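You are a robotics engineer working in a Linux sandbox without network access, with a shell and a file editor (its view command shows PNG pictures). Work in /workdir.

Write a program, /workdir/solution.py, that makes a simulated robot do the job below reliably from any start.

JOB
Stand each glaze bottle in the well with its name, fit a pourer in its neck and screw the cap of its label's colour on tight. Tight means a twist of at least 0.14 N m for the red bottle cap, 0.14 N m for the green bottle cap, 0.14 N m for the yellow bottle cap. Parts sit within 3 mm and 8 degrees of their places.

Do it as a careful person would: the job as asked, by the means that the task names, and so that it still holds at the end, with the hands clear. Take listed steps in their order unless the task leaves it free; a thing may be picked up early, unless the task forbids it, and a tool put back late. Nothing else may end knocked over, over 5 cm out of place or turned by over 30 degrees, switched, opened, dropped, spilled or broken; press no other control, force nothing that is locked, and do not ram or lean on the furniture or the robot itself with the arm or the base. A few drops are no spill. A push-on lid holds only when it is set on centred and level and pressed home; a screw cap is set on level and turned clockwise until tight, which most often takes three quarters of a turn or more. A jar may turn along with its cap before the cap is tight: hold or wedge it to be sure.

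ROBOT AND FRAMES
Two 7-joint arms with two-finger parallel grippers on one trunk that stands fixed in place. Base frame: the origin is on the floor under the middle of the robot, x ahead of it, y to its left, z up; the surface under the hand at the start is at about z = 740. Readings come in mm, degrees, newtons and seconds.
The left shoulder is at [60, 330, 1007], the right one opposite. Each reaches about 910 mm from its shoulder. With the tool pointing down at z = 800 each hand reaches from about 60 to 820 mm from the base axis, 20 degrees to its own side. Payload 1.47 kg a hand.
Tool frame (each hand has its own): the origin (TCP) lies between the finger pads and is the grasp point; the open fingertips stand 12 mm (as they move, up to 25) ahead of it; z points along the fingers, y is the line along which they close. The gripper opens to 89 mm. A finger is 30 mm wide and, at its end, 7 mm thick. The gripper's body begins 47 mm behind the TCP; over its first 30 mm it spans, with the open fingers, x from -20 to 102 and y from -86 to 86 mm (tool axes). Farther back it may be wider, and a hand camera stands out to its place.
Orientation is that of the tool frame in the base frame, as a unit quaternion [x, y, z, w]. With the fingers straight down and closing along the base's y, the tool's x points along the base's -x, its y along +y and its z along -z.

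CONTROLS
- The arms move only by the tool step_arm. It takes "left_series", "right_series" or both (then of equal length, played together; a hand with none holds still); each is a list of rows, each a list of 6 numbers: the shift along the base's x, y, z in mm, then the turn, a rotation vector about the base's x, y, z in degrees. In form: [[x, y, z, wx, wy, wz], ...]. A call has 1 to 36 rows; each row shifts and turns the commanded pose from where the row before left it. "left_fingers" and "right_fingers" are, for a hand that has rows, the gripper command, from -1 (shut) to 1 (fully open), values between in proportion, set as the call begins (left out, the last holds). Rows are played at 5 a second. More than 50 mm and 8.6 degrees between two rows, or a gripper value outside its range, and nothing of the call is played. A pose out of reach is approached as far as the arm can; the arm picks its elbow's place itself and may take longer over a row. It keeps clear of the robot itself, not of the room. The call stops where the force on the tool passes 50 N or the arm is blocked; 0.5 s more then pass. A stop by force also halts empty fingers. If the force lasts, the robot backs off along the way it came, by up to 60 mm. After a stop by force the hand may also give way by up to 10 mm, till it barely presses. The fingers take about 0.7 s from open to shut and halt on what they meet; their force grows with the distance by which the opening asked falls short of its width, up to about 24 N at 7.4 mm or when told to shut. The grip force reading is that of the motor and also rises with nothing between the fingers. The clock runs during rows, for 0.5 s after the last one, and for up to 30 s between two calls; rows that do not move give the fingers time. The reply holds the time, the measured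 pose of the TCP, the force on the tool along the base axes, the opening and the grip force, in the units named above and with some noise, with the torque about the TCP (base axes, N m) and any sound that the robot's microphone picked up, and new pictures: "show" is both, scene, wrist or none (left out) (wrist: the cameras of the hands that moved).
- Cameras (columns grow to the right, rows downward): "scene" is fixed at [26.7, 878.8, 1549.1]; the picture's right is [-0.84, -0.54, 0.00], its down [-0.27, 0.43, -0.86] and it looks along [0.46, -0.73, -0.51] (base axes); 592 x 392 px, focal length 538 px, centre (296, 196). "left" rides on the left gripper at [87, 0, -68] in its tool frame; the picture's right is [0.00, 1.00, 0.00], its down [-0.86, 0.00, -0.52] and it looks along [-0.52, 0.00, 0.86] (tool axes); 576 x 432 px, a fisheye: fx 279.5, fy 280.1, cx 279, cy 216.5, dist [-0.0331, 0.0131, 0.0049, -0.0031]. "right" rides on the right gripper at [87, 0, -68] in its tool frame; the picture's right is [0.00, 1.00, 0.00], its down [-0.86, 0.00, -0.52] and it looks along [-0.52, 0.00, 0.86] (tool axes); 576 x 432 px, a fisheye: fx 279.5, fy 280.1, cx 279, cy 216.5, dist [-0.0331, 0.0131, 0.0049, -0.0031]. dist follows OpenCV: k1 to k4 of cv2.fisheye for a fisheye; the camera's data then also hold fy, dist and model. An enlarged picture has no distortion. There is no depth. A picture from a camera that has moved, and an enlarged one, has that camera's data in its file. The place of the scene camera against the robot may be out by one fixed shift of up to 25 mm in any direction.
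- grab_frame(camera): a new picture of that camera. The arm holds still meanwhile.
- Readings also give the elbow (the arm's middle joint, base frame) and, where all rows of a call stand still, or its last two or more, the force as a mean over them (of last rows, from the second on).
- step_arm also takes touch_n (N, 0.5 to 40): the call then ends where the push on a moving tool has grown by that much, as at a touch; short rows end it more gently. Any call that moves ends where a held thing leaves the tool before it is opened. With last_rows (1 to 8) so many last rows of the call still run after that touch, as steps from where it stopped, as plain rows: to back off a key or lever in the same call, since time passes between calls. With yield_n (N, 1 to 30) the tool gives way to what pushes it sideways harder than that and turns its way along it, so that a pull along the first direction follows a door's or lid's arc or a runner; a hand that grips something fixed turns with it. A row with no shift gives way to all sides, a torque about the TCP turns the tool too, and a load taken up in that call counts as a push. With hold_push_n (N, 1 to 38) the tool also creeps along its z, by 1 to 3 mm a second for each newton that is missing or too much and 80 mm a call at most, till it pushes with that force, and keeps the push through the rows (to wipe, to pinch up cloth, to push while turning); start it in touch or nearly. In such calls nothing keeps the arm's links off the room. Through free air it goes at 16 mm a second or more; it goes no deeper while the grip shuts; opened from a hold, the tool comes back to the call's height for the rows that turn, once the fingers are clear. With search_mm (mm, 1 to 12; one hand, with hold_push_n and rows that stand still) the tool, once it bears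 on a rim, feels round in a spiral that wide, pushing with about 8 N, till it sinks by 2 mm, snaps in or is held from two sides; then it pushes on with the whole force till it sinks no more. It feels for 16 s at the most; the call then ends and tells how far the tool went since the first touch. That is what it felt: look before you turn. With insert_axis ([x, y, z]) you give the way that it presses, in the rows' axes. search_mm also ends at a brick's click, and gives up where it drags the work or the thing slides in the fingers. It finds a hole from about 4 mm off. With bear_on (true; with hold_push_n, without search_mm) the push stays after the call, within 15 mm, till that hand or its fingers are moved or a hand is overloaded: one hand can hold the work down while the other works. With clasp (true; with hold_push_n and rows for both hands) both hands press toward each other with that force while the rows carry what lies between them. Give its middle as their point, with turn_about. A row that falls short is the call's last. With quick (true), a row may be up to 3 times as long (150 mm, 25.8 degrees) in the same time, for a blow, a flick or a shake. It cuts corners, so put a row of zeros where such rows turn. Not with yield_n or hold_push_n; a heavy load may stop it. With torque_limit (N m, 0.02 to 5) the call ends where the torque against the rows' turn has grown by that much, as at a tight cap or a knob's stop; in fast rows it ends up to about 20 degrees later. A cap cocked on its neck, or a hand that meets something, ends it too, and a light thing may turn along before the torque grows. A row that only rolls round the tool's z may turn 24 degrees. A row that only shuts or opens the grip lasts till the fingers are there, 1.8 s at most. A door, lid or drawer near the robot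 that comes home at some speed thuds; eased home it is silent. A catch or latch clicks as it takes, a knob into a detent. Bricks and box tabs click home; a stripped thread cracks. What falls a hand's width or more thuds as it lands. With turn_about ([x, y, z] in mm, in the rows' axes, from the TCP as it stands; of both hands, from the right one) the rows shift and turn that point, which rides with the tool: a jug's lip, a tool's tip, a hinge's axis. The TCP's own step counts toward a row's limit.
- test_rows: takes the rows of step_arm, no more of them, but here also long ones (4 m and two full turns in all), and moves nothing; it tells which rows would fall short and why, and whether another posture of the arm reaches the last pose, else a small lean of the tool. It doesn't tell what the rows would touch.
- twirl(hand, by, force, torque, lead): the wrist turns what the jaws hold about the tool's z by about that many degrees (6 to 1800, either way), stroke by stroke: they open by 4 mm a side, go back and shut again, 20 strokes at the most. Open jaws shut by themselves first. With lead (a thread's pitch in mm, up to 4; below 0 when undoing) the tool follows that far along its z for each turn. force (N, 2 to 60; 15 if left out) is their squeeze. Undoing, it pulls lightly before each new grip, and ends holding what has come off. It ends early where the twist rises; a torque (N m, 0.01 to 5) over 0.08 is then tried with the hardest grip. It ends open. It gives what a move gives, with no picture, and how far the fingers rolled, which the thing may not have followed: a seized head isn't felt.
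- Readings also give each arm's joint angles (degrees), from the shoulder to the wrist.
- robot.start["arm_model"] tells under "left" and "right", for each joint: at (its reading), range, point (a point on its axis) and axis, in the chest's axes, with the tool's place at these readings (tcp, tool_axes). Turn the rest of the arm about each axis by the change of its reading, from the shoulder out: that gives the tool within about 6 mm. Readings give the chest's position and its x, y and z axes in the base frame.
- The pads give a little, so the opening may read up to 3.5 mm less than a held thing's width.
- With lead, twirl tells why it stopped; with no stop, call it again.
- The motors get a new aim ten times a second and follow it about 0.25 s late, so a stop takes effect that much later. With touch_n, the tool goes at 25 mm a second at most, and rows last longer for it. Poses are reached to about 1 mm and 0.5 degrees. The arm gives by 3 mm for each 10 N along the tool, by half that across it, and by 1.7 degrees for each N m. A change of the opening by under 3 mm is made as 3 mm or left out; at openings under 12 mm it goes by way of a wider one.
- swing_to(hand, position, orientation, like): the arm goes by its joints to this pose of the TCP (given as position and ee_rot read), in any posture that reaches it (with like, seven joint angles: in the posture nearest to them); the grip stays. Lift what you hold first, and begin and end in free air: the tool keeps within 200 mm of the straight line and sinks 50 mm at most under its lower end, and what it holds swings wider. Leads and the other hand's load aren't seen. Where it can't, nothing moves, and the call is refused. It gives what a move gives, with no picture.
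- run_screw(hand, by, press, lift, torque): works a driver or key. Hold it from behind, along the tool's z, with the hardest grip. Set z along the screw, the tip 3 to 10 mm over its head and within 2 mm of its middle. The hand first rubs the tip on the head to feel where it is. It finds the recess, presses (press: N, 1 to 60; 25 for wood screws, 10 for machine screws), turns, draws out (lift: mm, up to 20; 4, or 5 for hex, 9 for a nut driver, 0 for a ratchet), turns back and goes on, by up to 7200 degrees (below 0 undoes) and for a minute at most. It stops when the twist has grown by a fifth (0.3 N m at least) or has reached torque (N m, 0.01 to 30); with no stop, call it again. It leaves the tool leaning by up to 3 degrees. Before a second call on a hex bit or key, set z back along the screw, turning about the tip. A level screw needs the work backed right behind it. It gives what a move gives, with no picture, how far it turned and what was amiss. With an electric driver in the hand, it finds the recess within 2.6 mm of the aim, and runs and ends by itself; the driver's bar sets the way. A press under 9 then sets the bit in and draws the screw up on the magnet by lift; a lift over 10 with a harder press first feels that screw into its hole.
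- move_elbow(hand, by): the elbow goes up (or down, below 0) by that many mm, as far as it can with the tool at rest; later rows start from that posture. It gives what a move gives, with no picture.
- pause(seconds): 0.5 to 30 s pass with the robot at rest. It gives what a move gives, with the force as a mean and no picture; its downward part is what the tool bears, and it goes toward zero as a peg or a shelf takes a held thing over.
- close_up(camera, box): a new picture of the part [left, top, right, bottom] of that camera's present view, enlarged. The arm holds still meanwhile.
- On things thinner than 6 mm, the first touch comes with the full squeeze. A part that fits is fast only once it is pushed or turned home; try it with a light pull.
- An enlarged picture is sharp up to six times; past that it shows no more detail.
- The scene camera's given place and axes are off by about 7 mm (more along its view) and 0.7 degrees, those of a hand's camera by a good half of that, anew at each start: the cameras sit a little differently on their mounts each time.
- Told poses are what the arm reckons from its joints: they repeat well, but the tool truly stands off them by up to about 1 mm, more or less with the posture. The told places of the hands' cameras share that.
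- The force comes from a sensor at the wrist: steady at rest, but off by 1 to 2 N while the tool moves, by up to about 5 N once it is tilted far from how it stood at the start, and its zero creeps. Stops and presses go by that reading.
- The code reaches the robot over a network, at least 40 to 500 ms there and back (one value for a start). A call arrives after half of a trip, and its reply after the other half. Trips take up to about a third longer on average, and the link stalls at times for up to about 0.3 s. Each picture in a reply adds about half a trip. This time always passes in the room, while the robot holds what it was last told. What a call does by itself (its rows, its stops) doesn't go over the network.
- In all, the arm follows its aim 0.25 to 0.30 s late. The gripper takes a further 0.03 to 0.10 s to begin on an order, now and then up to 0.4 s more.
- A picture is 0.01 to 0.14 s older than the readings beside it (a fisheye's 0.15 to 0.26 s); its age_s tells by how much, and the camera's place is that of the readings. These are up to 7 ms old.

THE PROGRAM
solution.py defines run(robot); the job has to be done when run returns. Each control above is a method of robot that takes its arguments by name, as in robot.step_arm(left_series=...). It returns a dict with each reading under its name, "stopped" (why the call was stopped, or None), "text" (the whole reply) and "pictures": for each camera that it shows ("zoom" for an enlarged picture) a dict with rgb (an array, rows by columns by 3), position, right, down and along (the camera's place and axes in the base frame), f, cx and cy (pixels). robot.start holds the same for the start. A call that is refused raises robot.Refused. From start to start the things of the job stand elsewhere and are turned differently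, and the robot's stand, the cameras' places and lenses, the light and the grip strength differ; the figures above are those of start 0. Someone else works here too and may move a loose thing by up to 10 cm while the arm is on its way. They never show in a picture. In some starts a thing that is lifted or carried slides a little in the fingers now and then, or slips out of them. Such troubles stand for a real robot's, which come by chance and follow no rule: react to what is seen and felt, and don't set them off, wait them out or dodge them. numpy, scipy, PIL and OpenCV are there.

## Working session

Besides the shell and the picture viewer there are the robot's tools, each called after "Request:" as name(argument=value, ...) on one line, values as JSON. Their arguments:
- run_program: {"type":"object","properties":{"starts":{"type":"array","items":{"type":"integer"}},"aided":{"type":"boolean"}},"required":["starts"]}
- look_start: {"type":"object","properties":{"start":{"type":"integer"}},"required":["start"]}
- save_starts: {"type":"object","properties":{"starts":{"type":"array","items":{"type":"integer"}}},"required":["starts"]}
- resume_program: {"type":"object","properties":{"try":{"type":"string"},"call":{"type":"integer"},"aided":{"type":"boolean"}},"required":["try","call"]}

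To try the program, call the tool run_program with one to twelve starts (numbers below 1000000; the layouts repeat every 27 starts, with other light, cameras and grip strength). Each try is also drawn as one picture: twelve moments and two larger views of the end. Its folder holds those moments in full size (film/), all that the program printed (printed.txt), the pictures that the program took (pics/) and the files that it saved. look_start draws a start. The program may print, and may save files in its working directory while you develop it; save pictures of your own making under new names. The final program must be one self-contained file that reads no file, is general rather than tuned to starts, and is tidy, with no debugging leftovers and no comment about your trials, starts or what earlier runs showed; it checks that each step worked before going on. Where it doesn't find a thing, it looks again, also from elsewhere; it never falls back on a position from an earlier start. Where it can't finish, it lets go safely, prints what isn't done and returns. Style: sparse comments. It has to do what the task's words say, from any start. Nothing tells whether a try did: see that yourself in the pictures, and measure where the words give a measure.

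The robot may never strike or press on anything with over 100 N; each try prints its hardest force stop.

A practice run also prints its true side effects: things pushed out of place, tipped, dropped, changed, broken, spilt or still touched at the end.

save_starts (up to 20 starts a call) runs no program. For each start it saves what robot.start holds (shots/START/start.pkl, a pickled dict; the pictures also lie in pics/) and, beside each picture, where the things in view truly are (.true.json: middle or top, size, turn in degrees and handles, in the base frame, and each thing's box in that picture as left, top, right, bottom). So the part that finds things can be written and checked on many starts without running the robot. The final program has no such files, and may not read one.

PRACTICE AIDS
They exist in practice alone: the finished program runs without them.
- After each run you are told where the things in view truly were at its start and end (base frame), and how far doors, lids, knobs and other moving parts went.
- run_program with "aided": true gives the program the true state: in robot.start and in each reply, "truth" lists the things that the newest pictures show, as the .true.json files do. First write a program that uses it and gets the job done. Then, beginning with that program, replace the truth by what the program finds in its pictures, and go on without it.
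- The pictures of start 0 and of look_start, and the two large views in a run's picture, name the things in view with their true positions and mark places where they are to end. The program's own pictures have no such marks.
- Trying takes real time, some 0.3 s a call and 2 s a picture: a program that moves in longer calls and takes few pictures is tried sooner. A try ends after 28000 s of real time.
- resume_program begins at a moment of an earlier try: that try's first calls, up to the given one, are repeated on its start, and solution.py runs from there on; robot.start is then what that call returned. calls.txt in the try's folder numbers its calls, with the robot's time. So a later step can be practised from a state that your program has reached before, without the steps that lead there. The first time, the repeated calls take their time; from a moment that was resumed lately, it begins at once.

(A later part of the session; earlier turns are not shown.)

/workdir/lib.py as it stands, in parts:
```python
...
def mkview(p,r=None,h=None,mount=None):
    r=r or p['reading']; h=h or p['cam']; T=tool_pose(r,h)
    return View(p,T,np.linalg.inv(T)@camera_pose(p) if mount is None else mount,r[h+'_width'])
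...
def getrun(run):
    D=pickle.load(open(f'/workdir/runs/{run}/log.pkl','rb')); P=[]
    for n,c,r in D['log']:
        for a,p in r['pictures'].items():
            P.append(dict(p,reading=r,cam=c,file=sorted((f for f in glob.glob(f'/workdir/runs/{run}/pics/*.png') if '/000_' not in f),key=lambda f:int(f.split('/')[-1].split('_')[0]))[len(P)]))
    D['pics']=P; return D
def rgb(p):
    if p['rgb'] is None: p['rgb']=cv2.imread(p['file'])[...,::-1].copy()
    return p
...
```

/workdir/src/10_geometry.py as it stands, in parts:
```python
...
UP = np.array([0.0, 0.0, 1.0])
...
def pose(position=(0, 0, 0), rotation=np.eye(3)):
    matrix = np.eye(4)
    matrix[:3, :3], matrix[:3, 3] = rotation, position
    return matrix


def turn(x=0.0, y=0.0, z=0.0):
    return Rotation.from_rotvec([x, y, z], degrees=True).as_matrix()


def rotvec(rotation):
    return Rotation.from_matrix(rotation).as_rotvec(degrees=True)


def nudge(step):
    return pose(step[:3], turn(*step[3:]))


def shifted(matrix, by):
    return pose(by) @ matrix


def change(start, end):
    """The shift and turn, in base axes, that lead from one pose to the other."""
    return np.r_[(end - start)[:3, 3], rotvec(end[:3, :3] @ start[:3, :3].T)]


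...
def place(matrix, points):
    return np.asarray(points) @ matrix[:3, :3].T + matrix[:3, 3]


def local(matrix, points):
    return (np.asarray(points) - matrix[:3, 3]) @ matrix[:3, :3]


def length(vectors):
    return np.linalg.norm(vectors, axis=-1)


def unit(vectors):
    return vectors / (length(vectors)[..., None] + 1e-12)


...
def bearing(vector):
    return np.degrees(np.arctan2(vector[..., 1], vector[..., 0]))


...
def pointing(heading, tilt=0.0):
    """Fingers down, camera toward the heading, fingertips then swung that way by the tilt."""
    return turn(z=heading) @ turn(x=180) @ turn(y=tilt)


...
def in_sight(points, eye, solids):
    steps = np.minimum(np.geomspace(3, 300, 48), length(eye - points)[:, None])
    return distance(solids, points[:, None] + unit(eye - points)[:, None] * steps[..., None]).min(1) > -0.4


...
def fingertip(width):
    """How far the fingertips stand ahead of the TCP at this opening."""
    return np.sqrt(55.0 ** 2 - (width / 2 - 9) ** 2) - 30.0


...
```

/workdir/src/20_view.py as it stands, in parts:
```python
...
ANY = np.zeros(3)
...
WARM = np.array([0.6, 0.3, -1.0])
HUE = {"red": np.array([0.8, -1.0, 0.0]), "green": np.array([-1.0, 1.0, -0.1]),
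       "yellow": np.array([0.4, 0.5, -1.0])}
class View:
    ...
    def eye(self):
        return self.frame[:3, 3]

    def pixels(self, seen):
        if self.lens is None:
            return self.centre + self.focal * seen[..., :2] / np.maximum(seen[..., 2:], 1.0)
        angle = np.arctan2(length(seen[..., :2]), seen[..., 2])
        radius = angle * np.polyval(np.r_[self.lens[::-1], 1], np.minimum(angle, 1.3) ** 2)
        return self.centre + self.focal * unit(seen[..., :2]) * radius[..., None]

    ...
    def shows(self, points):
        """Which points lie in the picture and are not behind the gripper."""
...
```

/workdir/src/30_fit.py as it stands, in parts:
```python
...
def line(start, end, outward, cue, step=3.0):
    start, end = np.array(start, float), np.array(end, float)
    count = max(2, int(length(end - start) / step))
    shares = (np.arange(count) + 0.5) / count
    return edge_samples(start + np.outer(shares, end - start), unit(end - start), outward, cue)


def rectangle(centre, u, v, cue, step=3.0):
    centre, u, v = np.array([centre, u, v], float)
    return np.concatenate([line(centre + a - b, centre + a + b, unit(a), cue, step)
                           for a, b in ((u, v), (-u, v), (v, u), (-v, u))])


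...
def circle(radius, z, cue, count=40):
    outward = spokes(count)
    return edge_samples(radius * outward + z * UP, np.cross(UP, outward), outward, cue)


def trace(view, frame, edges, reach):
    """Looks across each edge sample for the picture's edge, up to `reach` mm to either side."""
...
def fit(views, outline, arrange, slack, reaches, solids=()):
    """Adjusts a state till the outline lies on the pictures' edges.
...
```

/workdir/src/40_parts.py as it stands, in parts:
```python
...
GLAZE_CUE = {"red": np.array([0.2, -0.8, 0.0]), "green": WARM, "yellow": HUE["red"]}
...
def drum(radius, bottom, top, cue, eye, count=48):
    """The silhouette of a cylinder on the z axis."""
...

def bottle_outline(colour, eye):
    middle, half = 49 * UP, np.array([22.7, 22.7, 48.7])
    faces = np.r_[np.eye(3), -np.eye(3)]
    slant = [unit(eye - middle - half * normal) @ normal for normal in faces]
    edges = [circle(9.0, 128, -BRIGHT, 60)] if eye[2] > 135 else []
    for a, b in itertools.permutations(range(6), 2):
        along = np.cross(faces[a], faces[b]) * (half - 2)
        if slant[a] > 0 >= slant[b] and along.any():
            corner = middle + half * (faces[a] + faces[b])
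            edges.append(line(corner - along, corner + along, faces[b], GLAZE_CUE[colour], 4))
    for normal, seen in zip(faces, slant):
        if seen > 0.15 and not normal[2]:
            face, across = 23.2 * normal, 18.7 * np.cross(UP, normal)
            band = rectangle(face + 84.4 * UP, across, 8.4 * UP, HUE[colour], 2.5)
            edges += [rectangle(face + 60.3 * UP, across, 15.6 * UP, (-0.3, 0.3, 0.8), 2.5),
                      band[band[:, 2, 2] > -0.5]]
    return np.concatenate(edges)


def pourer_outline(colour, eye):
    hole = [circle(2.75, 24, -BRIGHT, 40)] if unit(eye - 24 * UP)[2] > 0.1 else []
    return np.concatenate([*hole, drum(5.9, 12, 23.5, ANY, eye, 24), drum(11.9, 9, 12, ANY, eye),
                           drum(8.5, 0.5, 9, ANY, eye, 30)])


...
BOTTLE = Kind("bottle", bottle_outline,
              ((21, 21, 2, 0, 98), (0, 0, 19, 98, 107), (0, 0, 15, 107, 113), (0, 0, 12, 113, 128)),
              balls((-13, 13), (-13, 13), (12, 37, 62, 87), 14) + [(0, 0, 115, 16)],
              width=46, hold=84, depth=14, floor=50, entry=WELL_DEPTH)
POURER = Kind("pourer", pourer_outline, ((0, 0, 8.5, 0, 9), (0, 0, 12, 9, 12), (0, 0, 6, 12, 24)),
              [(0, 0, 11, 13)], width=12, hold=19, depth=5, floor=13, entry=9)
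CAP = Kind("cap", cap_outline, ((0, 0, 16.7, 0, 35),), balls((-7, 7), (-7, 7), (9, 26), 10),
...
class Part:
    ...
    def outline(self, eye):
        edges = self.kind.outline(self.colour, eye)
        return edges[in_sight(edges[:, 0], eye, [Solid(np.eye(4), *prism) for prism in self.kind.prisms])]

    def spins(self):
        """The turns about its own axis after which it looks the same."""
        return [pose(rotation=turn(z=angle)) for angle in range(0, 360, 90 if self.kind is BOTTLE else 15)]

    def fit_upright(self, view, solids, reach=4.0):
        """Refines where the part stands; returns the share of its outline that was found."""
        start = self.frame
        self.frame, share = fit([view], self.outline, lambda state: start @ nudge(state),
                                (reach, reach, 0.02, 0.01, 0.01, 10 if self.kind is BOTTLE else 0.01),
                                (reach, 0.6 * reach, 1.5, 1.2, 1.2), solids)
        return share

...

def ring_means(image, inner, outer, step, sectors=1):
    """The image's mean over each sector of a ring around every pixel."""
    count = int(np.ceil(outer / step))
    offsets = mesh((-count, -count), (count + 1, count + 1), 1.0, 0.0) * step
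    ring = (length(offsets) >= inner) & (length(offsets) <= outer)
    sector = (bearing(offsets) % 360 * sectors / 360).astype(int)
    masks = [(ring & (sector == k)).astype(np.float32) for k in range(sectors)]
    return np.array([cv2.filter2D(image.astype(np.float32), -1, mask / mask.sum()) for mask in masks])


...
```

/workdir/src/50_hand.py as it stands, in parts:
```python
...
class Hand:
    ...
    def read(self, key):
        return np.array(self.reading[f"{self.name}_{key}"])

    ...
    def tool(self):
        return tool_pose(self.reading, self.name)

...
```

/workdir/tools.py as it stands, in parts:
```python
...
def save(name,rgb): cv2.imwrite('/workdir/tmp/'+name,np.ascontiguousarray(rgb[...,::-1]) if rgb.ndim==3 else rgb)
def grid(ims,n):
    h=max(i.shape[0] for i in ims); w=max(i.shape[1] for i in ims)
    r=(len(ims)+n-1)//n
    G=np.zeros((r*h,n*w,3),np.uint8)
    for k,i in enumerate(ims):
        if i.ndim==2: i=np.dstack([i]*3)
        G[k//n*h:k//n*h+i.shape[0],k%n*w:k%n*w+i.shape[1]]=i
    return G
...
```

```bash
cd /workdir && cat > tr.sh <<'E'
#!/bin/sh
# tr.sh run pattern before after
grep -v close_up /workdir/runs/$1/trace.txt | grep -B$3 -A$4 -m${5:-1} -E "$2" | sed 's/ q \[[^]]*\]//; s/ M \[[^]]*\]//; s/step_arm/st/; s/{} //; s/the force on the tool changed by as much as was asked.*/TOUCH/' | tr -s ' ' | cut -c1-200
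E
chmod +x tr.sh; ./tr.sh 017_start2 SETBACK 8 0; ./tr.sh 017_start6 SETBACK 7 0; for s in 5 7 9; do echo $s; ./tr.sh 017_start$s "does not go" 23 0; done
```

```text
 # hover white pourer 0.88 [ 747.35 -482.07] [-0.53 -1.22 0. -0. -0. -0. ]
162 st r {'touch_n': 6} 267.3 [747.9, -486.1, 780.8] F [-0.1, -0.1, -0.2] w 34.5 
163 st r 268.4 [748.1, -485.8, 781.2] F [0.0, -0.1, -0.1] w 34.5 
164 st r 269.4 [746.6, -485.6, 782.5] F [0.1, 0.1, -0.4] w 34.5 
165 st r 270.5 [748.0, -486.1, 780.5] F [-0.2, -0.1, -0.1] w 34.5 
166 st r {'right_fingers': -1.0} 271.9 [748.0, -486.1, 780.7] F [-0.2, -0.1, 0.0] w 17.9 
167 st r {'right_fingers': -0.2359550561797753} 273.5 [748.0, -486.1, 780.5] F [0.0, -0.1, -0.2] w 33.5 
168 st r 275.0 [746.2, -468.1, 828.0] F [-0.1, -0.2, -0.6] w 33.5 
 # SETBACK the fingers missed the white pourer
238 pause r 387.6 [750.0, -184.9, 827.1] F [-0.1, 0.8, -0.4] w 55.1 
 # hover red cap 1.0 [ 750.46 -185.11] [ 0.57 -0.55 0. 0. -0. -0. ]
240 st r {'touch_n': 6} 391.2 [750.2, -184.9, 775.6] F [0.2, 0.5, -0.6] w 55.1 
241 st r 392.2 [750.4, -184.9, 777.1] F [0.0, 0.3, -0.5] w 55.1 
242 st r {'right_fingers': -1.0} 393.9 [750.7, -185.0, 777.2] F [0.2, 0.5, -0.3] w 0.0 
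243 st r {'right_fingers': 0.247191011235955} 395.5 [750.7, -185.0, 777.2] F [0.2, 0.6, -0.2] w 55.1 
244 st r 397.0 [750.1, -185.0, 826.5] F [0.2, 0.4, -0.8] w 55.1 
 # SETBACK the fingers missed the red cap
5
173 st r {'right_fingers': -0.4157303370786517} 253.5 [574.9, -115.9, 910.0] F [0.2, 0.1, -0.1] w 25.8 
174 st r 254.9 [574.5, -116.3, 955.6] F [0.0, 0.0, -0.1] w 25.8 
 # STEP fit_pourer red
 # grasp white pourer [ 612.65 -370.8 ] right 12 tilt 10 open 34
175 st r {'right_fingers': -0.2359550561797753} 257.1 [574.5, -116.3, 955.1] F [0.2, -0.2, -0.3] w 33.8 
176 swing_to r 259.3 [331.4, -203.0, 900.0] F [0.4, 0.1, -0.5] w 33.8 
177 swing_to r 262.3 [615.5, -369.3, 830.4] F [0.5, -0.3, -0.1] w 33.8 
178 pause r 263.5 [615.3, -369.2, 830.1] F [0.6, -0.3, 0.1] w 33.8 
 # hover white pourer 0.87 [ 611.99 -370.18] [-0.66 0.62 -0. -0. 0. 0. ]
180 st r {'touch_n': 6} 266.7 [607.4, -373.0, 779.5] F [0.2, -0.4, -0.3] w 33.8 
181 st r {'right_fingers': -1.0} 268.9 [607.8, -372.6, 780.2] F [-0.4, -0.2, 2.1] w 12.5 
182 pause r 270.2 [607.8, -372.6, 780.2] F [-0.3, -0.1, 2.2] w 12.5 
 # in hand white pourer 0.93 [-0.02 -0.06 0.43 0. -0.16 -0. ]
184 st r 272.1 [607.7, -372.3, 809.2] F [0.0, -0.2, -0.1] w 12.5 
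185 st r 274.6 [607.9, -372.7, 959.1] F [-0.2, 0.2, 0.4] w 12.5 
186 st r 279.0 [570.1, -37.5, 959.4] F [0.4, -0.1, 0.0] w 12.2 
187 pause r 280.3 [570.1, -37.9, 959.3] F [0.2, -0.1, -0.2] w 12.2 
 # in hand white pourer 0.83 [ 0.53 -0.12 3.52 0. -0.42 -0. ]
 # locate red bottle 0.83 [ 0.12 -0.35 0. -0. 0. 1.77]
190 st r 282.8 [570.9, -38.4, 923.6] F [0.4, -0.4, -0.6] w 12.2 
191 st r {'touch_n': 10} 285.1 [570.9, -38.3, 914.4] F [0.4, 0.0, 0.0] w 12.2 stopped in row 8 (right hand): TOUCH
 # seat white pourer [0.33 0.28 4.15]
192 st r 286.5 [570.1, -39.0, 958.5] F [0.2, 0.3, -0.7] w 12.2 
 # SETBACK the white pourer does not go in
7
116 st l 156.8 [575.4, 16.5, 919.5] F [0.1, 0.2, -0.3] w 59.7 
 # STEP stand_bottle yellow
 # grasp yellow bottle [785.6 31.17] left 25 tilt 20 open 68
117 st l {'left_fingers': 0.5280898876404494} 158.5 [575.4, 16.2, 919.3] F [-0.1, 0.3, -0.1] w 67.6 
118 swing_to l 159.8 [576.1, 16.4, 952.6] F [0.1, 0.3, 0.2] w 67.6 
119 swing_to l 162.0 [755.2, 40.6, 912.7] F [0.7, 0.2, -0.7] w 67.6 
120 pause l 163.2 [754.9, 40.5, 912.8] F [0.5, 0.4, -0.8] w 67.6 
 # hover yellow bottle 0.62 [785.43 31.47] [-0.17 0.3 -0. 0. 0. -0.69]
122 st l {'touch_n': 6} 167.6 [782.2, 32.0, 832.7] F [0.5, 0.5, -0.4] w 67.6 
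123 st l {'left_fingers': -1.0} 169.1 [782.2, 31.9, 832.2] F [0.6, 0.5, -0.3] w 46.1 
124 pause l 170.2 [782.2, 31.9, 832.2] F [0.8, 0.4, -0.2] w 46.1 
 # in hand yellow bottle 0.59 [-0.54 -0.17 0.17 0.01 0.35 -0.01]
126 st l 171.8 [781.8, 32.3, 861.3] F [0.4, 0.5, -4.3] w 46.1 
127 st l 174.0 [763.6, 40.2, 979.0] F [1.0, 0.3, -4.1] w 46.1 
128 st l 177.6 [574.7, -141.9, 978.0] F [0.1, 0.8, -3.4] w 46.1 
129 st l 178.9 [575.0, -141.6, 919.1] F [-0.2, 0.4, -2.8] w 46.1 
130 pause l 180.0 [574.9, -141.5, 918.7] F [0.3, 0.1, -3.4] w 46.1 
 # in hand yellow bottle 0.58 [-0.77 -0.18 0.58 0.01 0.57 -0.01]
 # rack 0.93 [ 0.29 -0.22 -0.02 0. 0. -0. ]
133 st l 182.0 [575.7, -140.7, 881.7] F [0.0, 0.2, -3.2] w 46.1 
134 st l {'touch_n': 10} 184.1 [575.9, -141.0, 874.7] F [0.1, 0.9, -3.0] w 46.1 stopped in row 7 (left hand): TOUCH
 # seat yellow bottle [ 0.62 -0.3 30.66]
135 st l 185.5 [574.4, -140.8, 918.1] F [0.2, 0.3, -3.5] w 46.1 
 # SETBACK the yellow bottle does not go in
9
 # seat yellow bottle [-0.3 -0.54 2.39]
89 st l {'left_fingers': 0.348314606741573} 143.2 [574.9, -191.4, 846.7] F [-0.4, 0.3, 0.1] w 59.5 
90 st l 145.1 [575.5, -166.0, 917.3] F [-0.3, 0.6, 0.6] w 59.5 
 # STEP stand_bottle green
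 # grasp green bottle [695.12 -23.77] left 13 tilt 10 open 68
91 st l {'left_fingers': 0.5280898876404494} 146.8 [575.1, -165.3, 917.1] F [-0.1, 0.4, 0.2] w 67.5 
92 swing_to l 148.9 [680.8, -16.4, 916.4] F [-0.1, 0.2, -0.2] w 67.5 
93 pause l 150.3 [680.8, -16.4, 916.4] F [-0.3, -0.1, -0.1] w 67.5 
 # hover green bottle 0.78 [693.9 -23.78] [-1.22 -0.02 0. -0. -0. 0.3 ]
95 st l {'touch_n': 6} 155.3 [692.5, -22.7, 833.4] F [0.0, 0.2, -0.3] w 67.5 
96 st l {'left_fingers': -1.0} 157.1 [692.2, -22.8, 833.4] F [-0.4, 0.4, 0.0] w 46.1 
97 pause l 158.4 [692.2, -22.8, 833.4] F [-0.5, 0.3, -0.1] w 46.1 
 # in hand green bottle 0.6 [-0.67 0.21 -0.07 0.02 -0.47 0.01]
99 st l 160.5 [691.7, -22.7, 862.4] F [-0.3, 0.2, -3.2] w 46.1 
100 st l 162.3 [692.3, -22.9, 920.9] F [-0.4, -0.1, -3.1] w 46.1 
101 st l 165.4 [575.3, -112.7, 919.2] F [0.3, 0.7, -3.1] w 46.1 
102 pause l 166.8 [575.3, -112.8, 918.9] F [0.0, 0.4, -3.2] w 46.1 
 # in hand green bottle 0.27 [ 0.04 -0. -0.78 0.01 -2.74 0. ]
 # rack 0.98 [ 0.17 -0.33 -0.03 0. 0. 0. ]
105 st l 169.6 [575.6, -113.4, 884.0] F [-0.2, 0.2, -3.3] w 46.1 
106 st l {'touch_n': 10} 172.1 [575.7, -113.6, 873.9] F [-0.5, 0.3, -2.0] w 46.1 stopped in row 8 (left hand): TOUCH
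 # seat green bottle [ 0.29 -0.35 28.51]
107 st l 173.7 [574.6, -112.4, 918.7] F [-0.2, 0.3, -3.4] w 46.1 
 # SETBACK the green bottle does not go in
```

```bash
cd /workdir && cat > show.py <<'E'
from lib import *
import sys
ims=[]; size=int(sys.argv[1]); n=int(sys.argv[2])
for a in sys.argv[3:]:
    run,calls=a.split(':'); D=getrun(run)
    for c in calls.split(','):
        p=min(D['pics'],key=lambda p:abs(p['call']-int(c)-.1))
        im=cv2.resize((255*(rgb(p)['rgb']/255)**0.7).astype(np.uint8),(size,size),interpolation=cv2.INTER_AREA)
        cv2.putText(im,f"{run.split('t')[-1]}:{p['call']}",(3,14),0,.5,(0,255,255),1); ims.append(im)
save('a.png',grid(ims,n))
E
./tr.sh 017_start4 "hover red" 4 1 1; ./tr.sh 017_start7 "not where" 3 0;  grep -h "confirm" runs/017_start{4,10}/trace.txt | awk '$NF>0.45' | tr -s ' ' | cut -c12- | tr '\n' ';'; python3 show.py 400 4 017_start9:98,103 017_start5:183,188
```

```text
108 st r {'right_fingers': 0.5280898876404494} 146.9 [574.6, -79.8, 918.7] F [0.2, 0.0, 0.0] w 67.6 
109 swing_to r 148.1 [574.5, -79.7, 936.4] F [-0.4, 0.0, 0.2] w 67.6 
110 swing_to r 149.9 [696.0, 119.3, 895.8] F [0.2, 0.1, 0.0] w 67.6 
111 pause r 151.1 [696.7, 119.1, 896.2] F [-0.2, 0.4, 0.2] w 67.6 
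 # hover red bottle 0.59 [739.59 162.07] [-0.37 0.59 0. -0. 0. 3.47]
113 swing_to r 153.0 [728.4, 149.5, 1013.9] F [0.1, 0.5, 0.4] w 67.6 
75 swing_to l 92.8 [741.2, 47.5, 1014.4] F [0.6, 0.4, -0.8] w 67.9 
76 pause l 94.1 [741.3, 47.6, 1014.6] F [0.4, 0.6, -0.9] w 67.9 
 # confirm yellow bottle [785.6 31.17] -16 1.0
 # SETBACK the yellow bottle is not where it was
yellow bottle [711.1 -77.81] 66 0.73;red bottle [739.96 161.49] 45 0.62;green bottle [718.85 31.76] 52 0.6;red cap [ 719.32 -182.48] 0 1.0;yellow cap [ 492.93 -303.92] 0 0.96;white pourer [ 421.36 -155.64] 0 0.83;white pourer [ 638.83 -179.3 ] 0 0.82;white pourer [ 782.96 -242.49] 0 0.85;green cap [ 844.68 -394.38] 0 1.0;red bottle [740.12 161.88] 47 1.0;red bottle [740.12 161.83] 48 1.0;red bottle [739.94 162.05] 48 1.0;red bottle [583.06 192.17] 26 0.76;white pourer [673.92 -20.09] 0 0.84;green bottle [477.97 165.72] 67 0.62;white pourer [ 472.83 -125.54] 0 0.8;white pourer [ 699.14 -240.28] 0 0.79;yellow bottle [717.97 40.24] 79 0.78;red cap [ 724.74 -297.01] 0 0.87;yellow cap [ 810.14 -391.6 ] 0 0.98;green cap [ 743.4 -426.89] 0 0.95;
```

View /workdir/tmp/a.png

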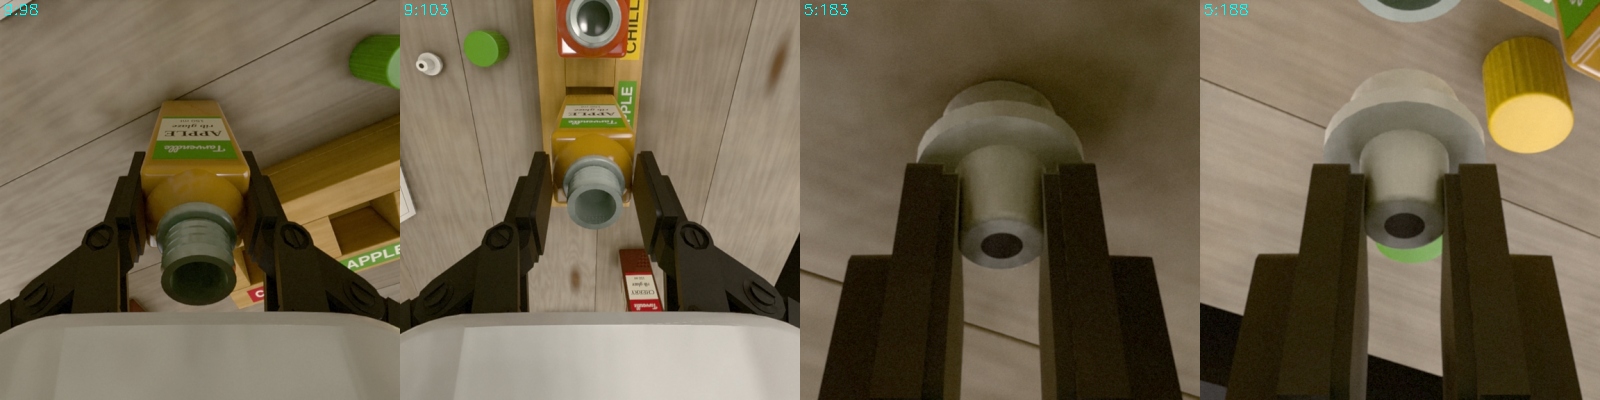

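```bash
cd /workdir && cat > exp.sh <<'E'
#!/bin/sh
cd /workdir; cat src/[0-8]*.py $1 dev.py > solution.py; python3 -m py_compile solution.py
E
chmod +x exp.sh; cat > tmp/e.py <<'E'


def run(robot):
    r = robot.step_arm(left_series=[[0]*6]*4, hold_push_n=12, search_mm=3, insert_axis=[0,0,-1])
    print(r['text'].split('clock')[0], r['text'].split('chest axes')[-1])
    r = robot.pause(seconds=0.5)
    r = robot.step_arm(left_series=[[0,0,1,0,0,0]])
    r = robot.step_arm(left_series=[[0]*6]*2, left_fingers=0.4)
    r = robot.step_arm(left_series=[[0,0,5,0,0,0]])
    r = robot.step_arm(left_series=[[0,0,5,0,0,0]])
E
./exp.sh tmp/e.py
```

```text
(no output)
```

Request:
resume_program(try="017_start7", call=134)

```text
start 7: the program ran to its end; ended at 209 s after 6 calls; force stops 0; side effects: none; picture: runs/018_start7/film.png
truly, at the start (base frame, mm): cherry glaze bottle middle [575.0, 153.0, 804.0], turned 5.0 degrees; white pourer middle [719.0, -156.0, 752.0], turned 107.0 degrees; apple glaze bottle middle [690.0, 78.0, 804.0], turned 141.0 degrees; white pourer middle [455.0, -169.0, 752.0], turned -142.0 degrees; chilli glaze bottle middle [786.0, 31.0, 804.0], turned 164.0 degrees; white pourer middle [784.0, -247.0, 752.0], turned -152.0 degrees; red bottle cap middle [661.0, -277.0, 757.0], turned -179.0 degrees; green bottle cap middle [572.0, -342.0, 757.0], turned -108.0 degrees; yellow bottle cap middle [703.0, -82.0, 757.0], turned -40.0 degrees; ripe cherry middle [583.0, 388.0, 754.0], turned -115.0 degrees; ripe cherry middle [637.0, 390.0, 754.0], turned 44.0 degrees; ripe cherry middle [583.0, 441.0, 754.0], turned 178.0 degrees; shallow cherry dish middle [610.0, 440.0, 746.0], turned -90.0 degrees; ripe cherry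 middle [637.0, 439.0, 754.0], turned -23.0 degrees; brass thumb nut middle [723.0, 352.0, 759.0], turned -90.0 degrees
truly, at the end (base frame, mm): cherry glaze bottle middle [576.0, 15.0, 816.0], turned -90.0 degrees; white pourer middle [719.0, -156.0, 752.0], turned 107.0 degrees; apple glaze bottle middle [576.0, -64.0, 816.0], turned 180.0 degrees; white pourer middle [455.0, -169.0, 752.0], turned -142.0 degrees; chilli glaze bottle middle [575.0, -145.0, 816.0], turned 91.0 degrees; white pourer middle [784.0, -247.0, 752.0], turned -152.0 degrees; red bottle cap middle [661.0, -277.0, 757.0], turned -179.0 degrees; green bottle cap middle [572.0, -342.0, 757.0], turned -108.0 degrees; yellow bottle cap middle [703.0, -82.0, 757.0], turned -40.0 degrees; bottling leaflet middle [929.0, -65.0, 873.0], turned -90.0 degrees
 : [[1.0, 0.0, 0.0001], [0.0, 1.0, 0.0], [-0.0001, 0.0, 1.0]]
```

```bash
cd /workdir && ./tr.sh 018_start7 . 0 10; cat > t13.py <<'E'
from lib import *
ims=[]
for run,c in (('017_start4',112),('017_start7',121),('017_start9',94),('017_start7',131),('017_start9',98),('017_start12',None)):
    D=getrun(run)
    if c is None: c=[h[0] for h in D['keep']['holds'] if h[1]=='bottle' and h[2]=='red'][1]
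    p=[p for p in D['pics'] if p['call']==c][0]; v=mkview(rgb(p),mount=D['keep'][p['cam']][0])
    t=min((t for t in p['reading']['truth'] if t['name'].endswith('bottle')),key=lambda t:length(t['centre']-v.tool[:3,3]))
    b=Part(BOTTLE,{'che':'red','app':'green','chi':'yellow'}[t['name'][:3]],pose(np.array(t['centre'])-64*UP,turn(z=t['yaw'])))
    print(b.fit_upright(v,[]))
    E=b.outline(local(b.frame,v.eye)); P=place(b.frame,E[:,0]); m=v.shows(P); E=E[m]; P=P[m]
    at,n,ok=trace(v,b.frame,E,1.2); u=v.pixels(local(v.frame,P)); good=ok&(abs(np.sum((u-at)*n,1))<.6)
    im=(255*(np.clip(v.rgb/255,0,1))**0.7).astype(np.uint8)
    lo=np.maximum(u.mean(0)-200,0).astype(int); im=cv2.resize(im[lo[1]:lo[1]+400,lo[0]+40:lo[0]+360],None,fx=1.5,fy=1.5)
    for q,g,o in zip((u-lo-(40,0)+.5)*1.5-.5,good,ok): cv2.circle(im,tuple(np.round(q).astype(int).tolist()),1,(0,255,255) if g else (0,0,255) if o else (255,0,255),-1)
    ims.append(im)
save('a.png',grid(ims,3))
E
python3 t13.py
```

```text
1 st l {'hold_push_n': 12, 'search_mm': 3, 'insert_axis': [0, 0, -1]} 203.2 [576.5, -139.5, 844.6] F [-0.8, 0.8, 3.1] w 46.1 
2 pause l 204.3 [576.5, -139.5, 844.6] F [-1.0, 0.9, 3.1] w 46.1 
3 st l 205.2 [576.4, -138.7, 845.0] F [0.6, 0.5, 2.0] w 46.1 
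4 st l {'left_fingers': 0.4} 207.4 [576.3, -138.7, 845.0] F [0.0, 0.3, 0.1] w 62.3 
5 st l 208.3 [576.2, -138.7, 847.2] F [-0.1, 0.6, 0.0] w 62.3 
6 st l 209.2 [576.2, -138.7, 852.2] F [-0.1, 0.4, -0.2] w 62.3 
0.5724137931034483
0.6506849315068494
0.776255707762557
0.5467289719626168
0.5813953488372093
0.5700934579439252
```

View /workdir/tmp/a.png

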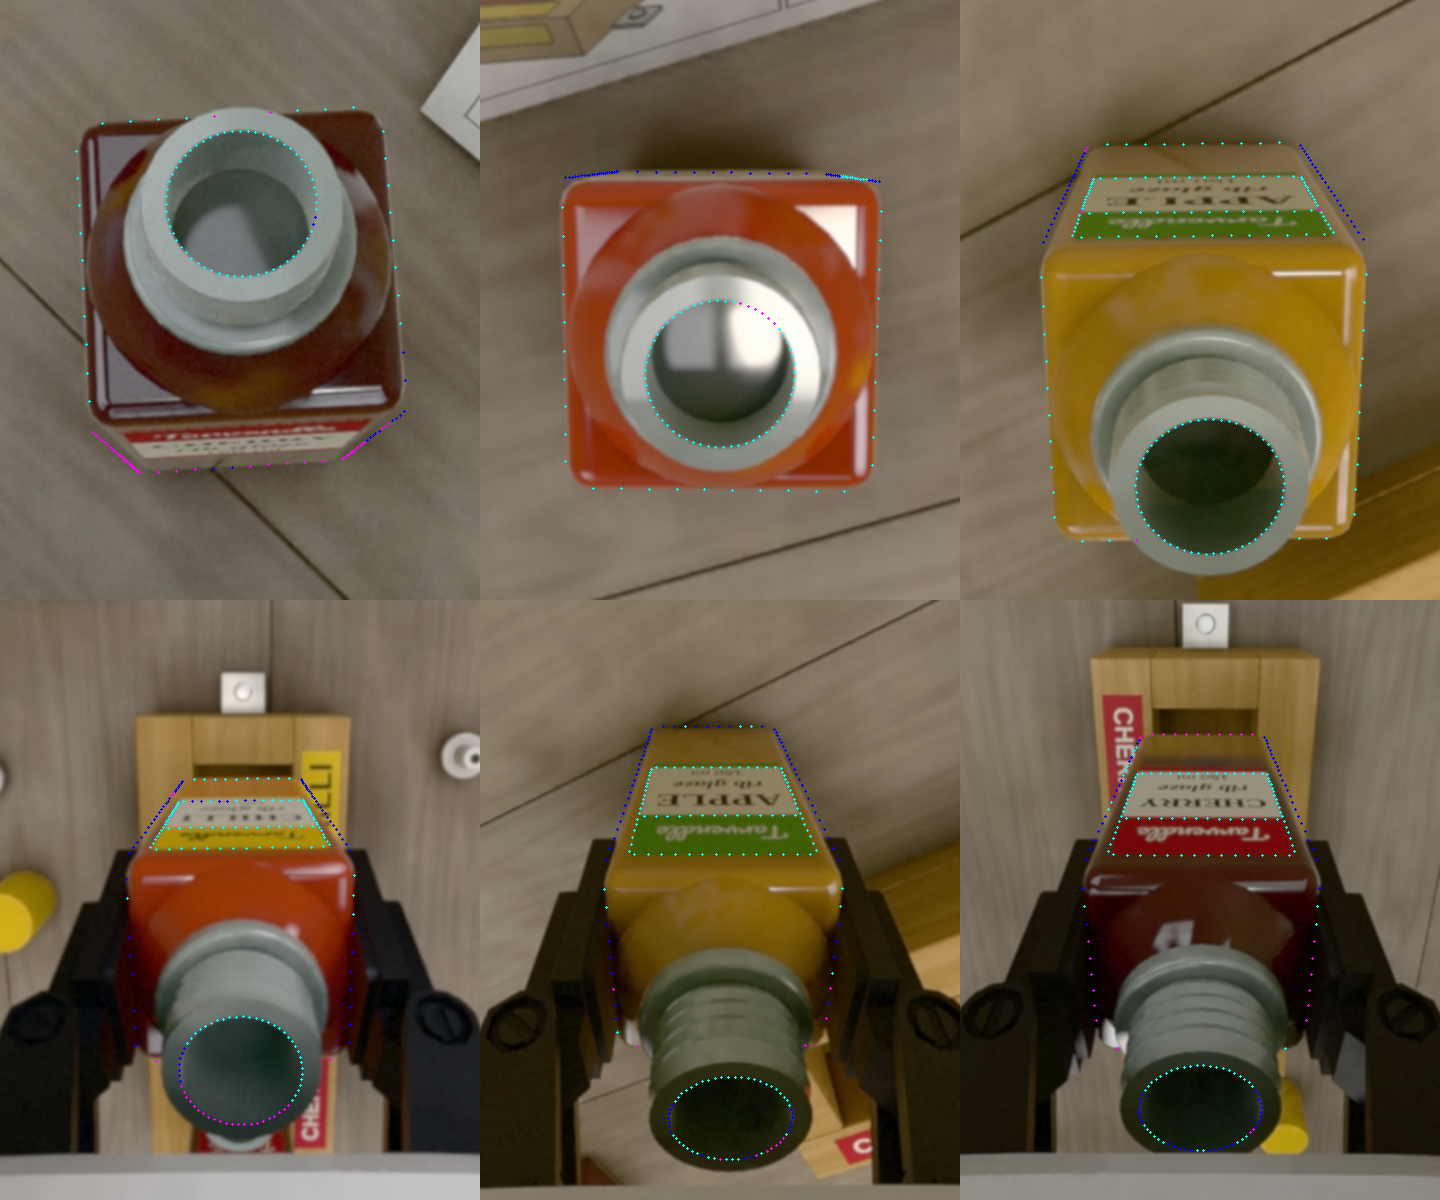

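```bash
cd /workdir && python3 - <<'E'
s=open('src/40_parts.py').read()
a=s.index('def bottle_outline'); b=s.index('def pourer_outline')
s=s[:a]+'''def bottle_outline(colour, eye):
    middle, half, rounding = 49 * UP, np.array([20.0, 20.0, 46.0]), 2.9
    faces = np.r_[np.eye(3), -np.eye(3)]
    slant = [unit(eye - middle - (half + rounding) * normal) @ normal for normal in faces]
    edges = [circle(9.0, 128, ANY, 48)] if eye[2] > 135 else []
    for a, b in itertools.permutations(range(6), 2):
        corner, along = middle + half * (faces[a] + faces[b]), np.cross(faces[a], faces[b]) * half
        if slant[a] > 0 >= slant[b] and along.any():
            across = np.cross(unit(along), unit(eye - corner))
            corner = corner + rounding * unit(across)
            cue = GLAZE_CUE[colour] if slant[a] > 0.75 else ANY
            edges.append(line(corner - along, corner + along, across, cue, 3 / length(across) ** 2))
    for normal, seen in zip(faces, slant):
        if seen > 0.25 and not normal[2]:
            face, across = 23.2 * normal, 18.7 * np.cross(UP, normal)
            band = rectangle(face + 84.4 * UP, across, 8.4 * UP, HUE[colour], 2.5)
            edges += [rectangle(face + 60.3 * UP, across, 15.6 * UP, (-0.3, 0.3, 0.8), 2.5),
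                      band[band[:, 2, 2] > -0.5]]
    return np.concatenate(edges)


'''+s[b:]
open('src/40_parts.py','w').write(s)
E
cat > t14.py <<'E'
from lib import *
import collections
R=collections.defaultdict(list)
for run in ['016_start0']+[f'017_start{s}' for s in (2,3,4,6,7,10,12)]:
    D=getrun(run)
    for n,(c,kind,col,held) in enumerate(D['keep']['holds']):
        p=[p for p in D['pics'] if p['call']==c][0]; v=mkview(rgb(p),mount=D['keep'][p['cam']][0])
        b=Part(globals()[kind.upper()],col,v.tool@held)
        E=b.outline(local(b.frame,v.eye)); P=place(b.frame,E[:,0]); m=v.shows(P); E=E[m]; P=P[m]
        at,nn,ok=trace(v,b.frame,E,1.0); u=v.pixels(local(v.frame,P)); d=np.sum((at-u)*nn,1)
        for e,x,o in zip(E,d,ok):
            key=(kind,'r%.0f'%np.abs(e[0,:2]).min(),'side') if abs(e[1,2])>.9 and kind=='bottle' else (kind,'r%.0f'%length(e[0,:2]),'side') if abs(e[1,2])>.9 else (kind,'z%.0f'%e[0,2],'' if kind=='bottle' else 'r%.0f'%length(e[0,:2]))
            R[key].append(x if o else np.nan)
for k in sorted(R):
    a=np.array(R[k])
    if len(a)>60: print(k,len(a),'found %.2f'%np.isfinite(a).mean(),np.nanpercentile(a,(10,30,50,70,90)))
E
python3 t14.py
```

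```text
('bottle', 'r19', 'side') 1368 found 1.00 [-0.45 -0.29 -0.17 -0.04  0.06]
('bottle', 'r21', 'side') 502 found 1.00 [-0.94 -0.67 -0.46 -0.23  0.05]
('bottle', 'z128', '') 2172 found 0.98 [-0.95 -0.49 -0.07  0.42  1.29]
('bottle', 'z2', '') 520 found 1.00 [-0.49 -0.25 -0.11 -0.03  0.12]
('bottle', 'z3', '') 78 found 1.00 [-0.7  -0.65  0.01  0.07  0.14]
('bottle', 'z45', '') 532 found 1.00 [-0.21 -0.05  0.12  0.23  0.42]
('bottle', 'z76', '') 532 found 1.00 [-0.79 -0.61 -0.23 -0.    0.14]
('bottle', 'z93', '') 532 found 1.00 [-0.55 -0.28  0.19  0.48  0.75]
('bottle', 'z96', '') 492 found 0.82 [-1.25 -0.81 -0.25  0.1   0.61]
('cap', 'r17', 'side') 958 found 0.95 [-1.05 -0.73 -0.37 -0.07  0.42]
('cap', 'z0', 'r17') 784 found 1.00 [-0.36 -0.11  0.1   0.19  0.32]
('cap', 'z34', 'r17') 944 found 0.97 [-0.47 -0.14  0.04  0.38  0.66]
('pourer', 'r6', 'side') 298 found 1.00 [-0.31 -0.18 -0.1   0.    0.19]
('pourer', 'z0', 'r8') 274 found 0.93 [-0.61 -0.42 -0.24 -0.08  0.04]
('pourer', 'z12', 'r12') 64 found 0.98 [-0.76 -0.28 -0.15  0.22  0.37]
('pourer', 'z12', 'r6') 398 found 0.95 [-0.05  0.3   0.47  0.66  0.88]
('pourer', 'z24', 'r3') 1360 found 0.99 [-0.37 -0.18 -0.    0.19  0.38]
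('pourer', 'z24', 'r6') 378 found 1.00 [-0.47 -0.29 -0.1   0.07  0.37]
('pourer', 'z9', 'r12') 364 found 0.86 [-0.6  -0.24 -0.03  0.29  0.77]
```

```bash
cd /workdir && python3 - <<'E'
s=open('src/40_parts.py').read()
s=s.replace("hold=19, depth=5, floor=13, entry=9","hold=19.2, depth=5, floor=14, entry=9")
a=s.index('    def fit_upright'); b=s.index('def ring_means')
s=s[:a]+'''    def fit(self, views, solids, slack, reach, axes=np.eye(3)):
        """Refines the pose, with that slack along and about the axes; returns the share of the outline found."""
        pivot = pose(place(self.frame, self.kind.hold * UP), axes)
        rest = np.linalg.inv(pivot) @ self.frame
        self.frame, share = fit(views, self.outline, lambda state: pivot @ nudge(state) @ rest,
                                np.maximum(slack, 0.003), (reach, 0.6 * reach, 1.5, 1.2, 1.2), solids)
        return share

    def fit_resting(self, view, solids, reach=4.0):
        turnable = self.kind is BOTTLE or abs(self.frame[2, 2]) < 0.9
        return self.fit([view], solids, (reach, reach, 0, 0, 0, 12 * turnable), reach)

    def holds(self):
        """Tool poses in which the fingers take the part."""
        kind, tools = self.kind, []
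        for tilt in (0, 10, -10, 20, -20, 30, -30, 40, 50, 58):
            sine, cosine = np.abs(turn(y=tilt)[2, [0, 2]])
            lowest = kind.floor + kind.depth * cosine
            inset = np.clip((kind.hold - lowest) / (sine + 1e-9), 5, 15)
            pad = np.array([np.sign(tilt) * (inset - 15), 0, fingertip(kind.width) - kind.depth])
            hold = pose(max(kind.hold, lowest + inset * sine) * UP, pointing(0, tilt)) @ pose(-pad)
            tools += [self.frame @ spin @ hold for spin in self.spins()]
        return np.array(tools)


'''+s[b:]
open('src/40_parts.py','w').write(s)
E
cat > t15.py <<'E'
from lib import *
import collections,time,sys
R=collections.defaultdict(list); t0=time.time()
for run in ['016_start0']+[f'017_start{s}' for s in (2,3,4,5,6,7,9,10,12)]:
    D=getrun(run)
    for n,(c,kind,col,held) in enumerate(D['keep']['holds']):
        p=[p for p in D['pics'] if p['call']==c][0]; v=mkview(rgb(p),mount=D['keep'][p['cam']][0]); K=globals()[kind.upper()]
        F=v.tool@held; out=[]
        for sl in np.arange(0,{'bottle':37,'pourer':8,'cap':22}[kind],{'bottle':6,'pourer':3.5,'cap':5}[kind]):
            b=Part(K,col,shifted(F,-sl*UP))
            sh=b.fit([v],[],(.3,.3,4,0,0,0),3.5)
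            out.append((sh,change(F,b.frame)[2],b))
        sh,z,b=max(out,key=lambda o:o[0]); other=max([o[0] for o in out if abs(o[1]-z)>1.5]+[0])
        sh2=b.fit([v],[],(.5,.2,.5,0,2,0),2,v.tool[:3,:3])
        d=change(F,b.frame); d=np.r_[d[:3]@turn(z=bearing(v.tool[:3,0])),d[3:]@v.tool[:3,1]]
        R[kind].append([sh,other,z,sh2,*d])
        if sh<.65 or sh-other<.15 or abs(z)>1.3 or abs(d[0])>.8: print(run,c,col,kind,np.array(R[kind][-1]))
for k,a in R.items(): print(k,len(a),'\n',np.percentile(a,(2,15,50,85,98),axis=0).T.round(2).tolist())
print(time.time()-t0)
E
python3 t15.py
```

```text
017_start2 120 red bottle [ 0.64  0.46 -0.63  0.7  -3.52  0.24 -0.29 -1.7 ]
017_start5 77 yellow bottle [ 0.77  0.48 -2.03  0.76 -0.12 -0.06 -1.85 -0.13]
017_start5 83 yellow bottle [ 0.78  0.49 -2.06  0.76  0.21 -0.13 -1.98  0.02]
017_start5 188 None pourer [ 0.85  0.   -3.51  0.84 -0.04  0.17 -3.54 -0.02]
017_start6 76 yellow bottle [ 0.96  0.47 -0.65  0.97 -0.92 -0.12 -0.75 -0.06]
017_start6 98 green bottle [ 0.57  0.46 -1.5   0.75 -1.6   0.21 -1.16 -0.86]
017_start6 103 green bottle [ 0.84  0.43 -1.46  0.84 -0.22  0.15 -1.17 -0.22]
017_start6 119 red bottle [ 0.54  0.4  -1.66  0.67 -1.58 -0.18 -1.33 -0.88]
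017_start6 125 red bottle [ 0.66  0.42 -1.64  0.7   0.01 -0.23 -1.31 -0.17]
017_start6 226 green cap [ 0.8   0.27  0.34  0.82 -0.81 -0.13  0.13 -0.86]
017_start7 91 green bottle [ 0.69  0.44 -1.43  0.7  -0.95  0.12 -1.7   0.06]
017_start7 106 red bottle [ 0.57  0.43 -1.36  0.67 -1.55  0.17 -1.33 -0.55]
017_start9 82 yellow bottle [ 0.43  0.42 -4.54  0.46 -0.73 -0.21 -4.46 -0.31]
017_start9 98 green bottle [ 0.89  0.53 -0.04  0.88 -0.91 -0.2   0.   -0.29]
017_start9 103 green bottle [  0.55   0.49 -32.93   0.67  -2.52  -0.32 -32.3   -1.32]
017_start12 157 None pourer [ 0.87  0.   -1.28  0.98  0.9   0.3  -1.19  2.04]
017_start12 162 None pourer [ 0.86  0.   -1.25  0.97  0.9   0.24 -1.18  2.03]
bottle 56 
 [[0.55, 0.68, 0.86, 0.93, 0.97], [0.37, 0.41, 0.46, 0.6, 0.67], [-4.3, -1.41, -0.42, 0.29, 0.74], [0.66, 0.72, 0.86, 0.95, 0.97], [-2.43, -0.77, -0.21, 0.2, 0.24], [-0.29, -0.1, 0.14, 0.22, 0.25], [-4.21, -1.28, -0.38, 0.31, 0.72], [-1.27, -0.28, -0.04, 0.18, 0.44]]
pourer 40 
 [[0.82, 0.87, 0.91, 0.94, 0.99], [0.0, 0.0, 0.23, 0.39, 0.46], [-1.77, -0.45, -0.11, 0.5, 0.94], [0.81, 0.86, 0.91, 0.94, 0.99], [-0.34, -0.28, -0.09, 0.13, 0.9], [-0.18, 0.03, 0.18, 0.22, 0.33], [-1.71, -0.44, -0.13, 0.49, 0.98], [-0.68, -0.55, -0.26, 0.17, 2.03]]
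cap 30 
 [[0.67, 0.71, 0.82, 0.86, 0.93], [0.2, 0.22, 0.27, 0.35, 0.43], [-0.33, -0.1, 0.24, 0.69, 1.01], [0.67, 0.72, 0.82, 0.86, 0.94], [-0.77, 0.05, 0.33, 0.51, 0.61], [-0.14, -0.08, 0.08, 0.18, 0.2], [-0.23, -0.05, 0.21, 0.75, 1.14], [-0.76, -0.39, 0.38, 0.74, 1.74]]
14.052489519119263
```

```bash
cd /workdir && cat >> lib.py <<'E'
def callview(D,c):
    p=[p for p in D['pics'] if p['call']==c][0]; return mkview(rgb(p),mount=D['keep'][p['cam']][0])
def marks(v,b,reach=1.2,solids=(),w=320,h=400,f=1.5):
    E=b.outline(local(b.frame,v.eye)); P=place(b.frame,E[:,0]); m=v.shows(P)&in_sight(P,v.eye,solids); E=E[m]; P=P[m]
    at,n,ok=trace(v,b.frame,E,reach); u=v.pixels(local(v.frame,P)); good=ok&(abs(np.sum((u-at)*n,1))<.6)
    im=np.pad((255*(np.clip(v.rgb/255,0,1))**0.6).astype(np.uint8),((300,300),(300,300),(0,0)))
    lo=((u.min(0)+u.max(0))/2+300-(w/2,h/2)).astype(int); im=cv2.resize(im[lo[1]:lo[1]+h,lo[0]:lo[0]+w],None,fx=f,fy=f)
    for q,g,o in zip((u+300-lo+.5)*f-.5,good,ok): cv2.circle(im,tuple(np.round(q).astype(int).tolist()),1,(0,255,255) if g else (0,0,255) if o else (255,0,255),-1)
    return im
E
cat > t16.py <<'E'
from lib import *
ims=[]
for s,c in ((2,120),(6,98),(6,119),(7,106),(9,82),(9,103)):
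    D=getrun(f'017_start{s}'); v=callview(D,c); _,kind,col,held=[h for h in D['keep']['holds'] if h[0]==c][0]
    b=Part(BOTTLE,col,shifted(v.tool@held,(0,0,{82:-2,103:-27.7}.get(c,0))))
    print(s,c,rotvec(b.frame[:3,:3]@turn(z=-bearing(b.frame[:3,0]))))
    ims.append(marks(v,b,w=240,h=340,f=1.2))
save('a.png',grid(ims,6))
E
python3 t16.py
```

```text
2 120 [ 0.06 -0.01  0.  ]
6 98 [0.23 0.04 0.  ]
6 119 [-0.05 -0.    0.  ]
7 106 [-0.11 -0.    0.  ]
9 82 [-0.12  0.14 -0.  ]
9 103 [ 0.18  0.12 -0.  ]
```

View /workdir/tmp/a.png

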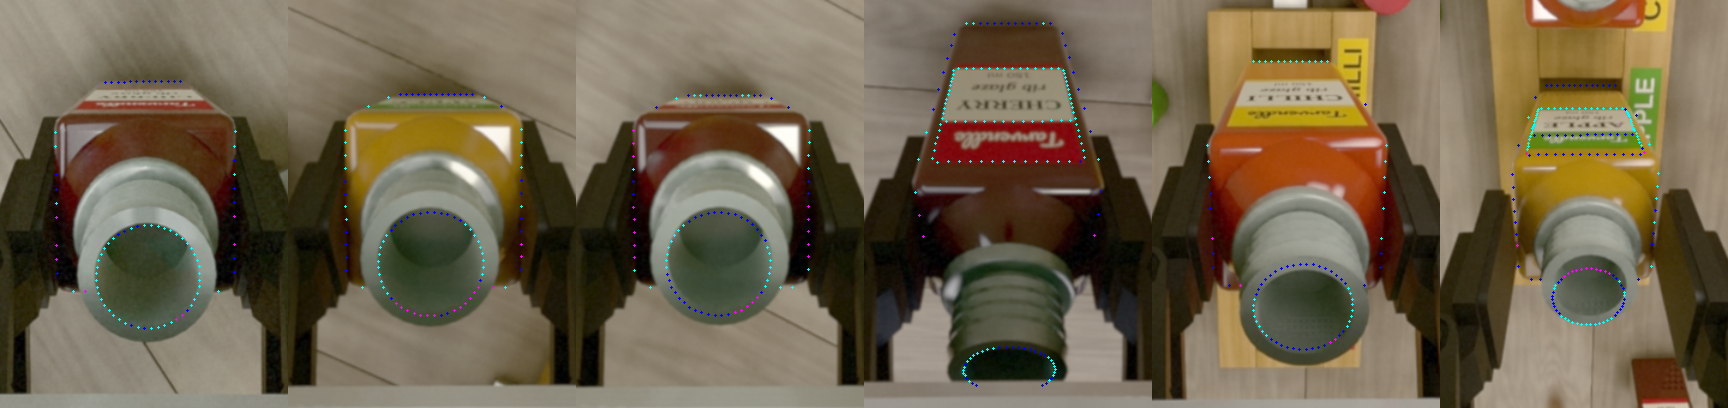

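```bash
cd /workdir && python3 - <<'E'
s=open('src/40_parts.py').read()
s=s.replace('''    edges = [circle(9.0, 128, ANY, 48)] if eye[2] > 135 else []
''','''    edges = [drum(14.9, 110.5, 112.5, -WARM, eye), drum(11.8, 126, 127.8, ANY, eye, 30)]
    if eye[2] > 135:
        edges.append(circle(9.0, 128, ANY, 48))
''')
open('src/40_parts.py','w').write(s)
E
cat > t17.py <<'E'
from lib import *
import collections,re
R=collections.defaultdict(list); S=[]
for run in ['016_start0']+[f'017_start{s}' for s in (2,3,4,5,6,7,10,12)]:
    D=getrun(run); L=open(f'runs/{run}/trace.txt').read().split('\n')
    for i,l in enumerate(L):
        m=re.search(r'hover (\w+) bottle',l)
        if not m: continue
        c=int(L[i-1].split()[0]); v=callview(D,c); p=[p for p in D['pics'] if p['call']==c][0]
        t=min((t for t in p['reading']['truth'] if t['name'].endswith('bottle')),key=lambda t:length(t['centre']-v.tool[:3,3]))
        b=Part(BOTTLE,m[1],pose(np.array(t['centre'])-64*UP,turn(z=t['yaw']))); S.append(b.fit_resting(v,[]))
        E=b.outline(local(b.frame,v.eye)); P=place(b.frame,E[:,0]); m=v.shows(P); E=E[m]; P=P[m]
        at,nn,ok=trace(v,b.frame,E,1.0); u=v.pixels(local(v.frame,P)); d=np.sum((at-u)*nn,1)
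        for e,x,o in zip(E,d,ok):
            R[('r%.0f'%np.abs(e[0,:2]).min(),'side') if abs(e[1,2])>.9 else ('z%.0f'%e[0,2],)].append(x if o else np.nan)
for k in sorted(R):
    a=np.array(R[k])
    if len(a)>60: print(k,len(a),'found %.2f'%np.isfinite(a).mean(),np.nanpercentile(a,(10,30,50,70,90)))
print(np.sort(S))
E
python3 t17.py
```

```text
('r19', 'side') 468 found 1.00 [-0.29 -0.21 -0.17 -0.13 -0.08]
('r21', 'side') 87 found 0.99 [-0.86 -0.43 -0.26 -0.18 -0.  ]
('z110',) 540 found 1.00 [0.44 0.59 0.66 0.79 0.88]
('z112',) 502 found 0.99 [0.49 0.54 0.57 0.6  0.65]
('z126',) 351 found 0.96 [-0.98 -0.62 -0.35 -0.01  0.83]
('z128',) 1989 found 1.00 [-0.04  0.03  0.08  0.15  0.27]
('z2',) 169 found 0.90 [-0.54 -0.39 -0.18 -0.04  0.63]
('z3',) 182 found 1.00 [-0.18 -0.02  0.07  0.15  0.34]
('z45',) 182 found 1.00 [-0.11 -0.    0.16  0.21  0.25]
('z76',) 182 found 1.00 [-0.35 -0.31 -0.27 -0.17 -0.12]
('z93',) 182 found 1.00 [-0.01  0.04  0.07  0.1   0.18]
('z95',) 714 found 1.00 [-0.22 -0.13 -0.07 -0.02  0.05]
('z96',) 146 found 0.90 [-0.14  0.12  0.2   0.26  0.42]
[0.74 0.75 0.77 0.77 0.78 0.78 0.79 0.8  0.81 0.81 0.82 0.82 0.83 0.83 0.84 0.85 0.85 0.85 0.86 0.86 0.86 0.86 0.86 0.87 0.87 0.89 0.9  0.91 0.92 0.92]
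```

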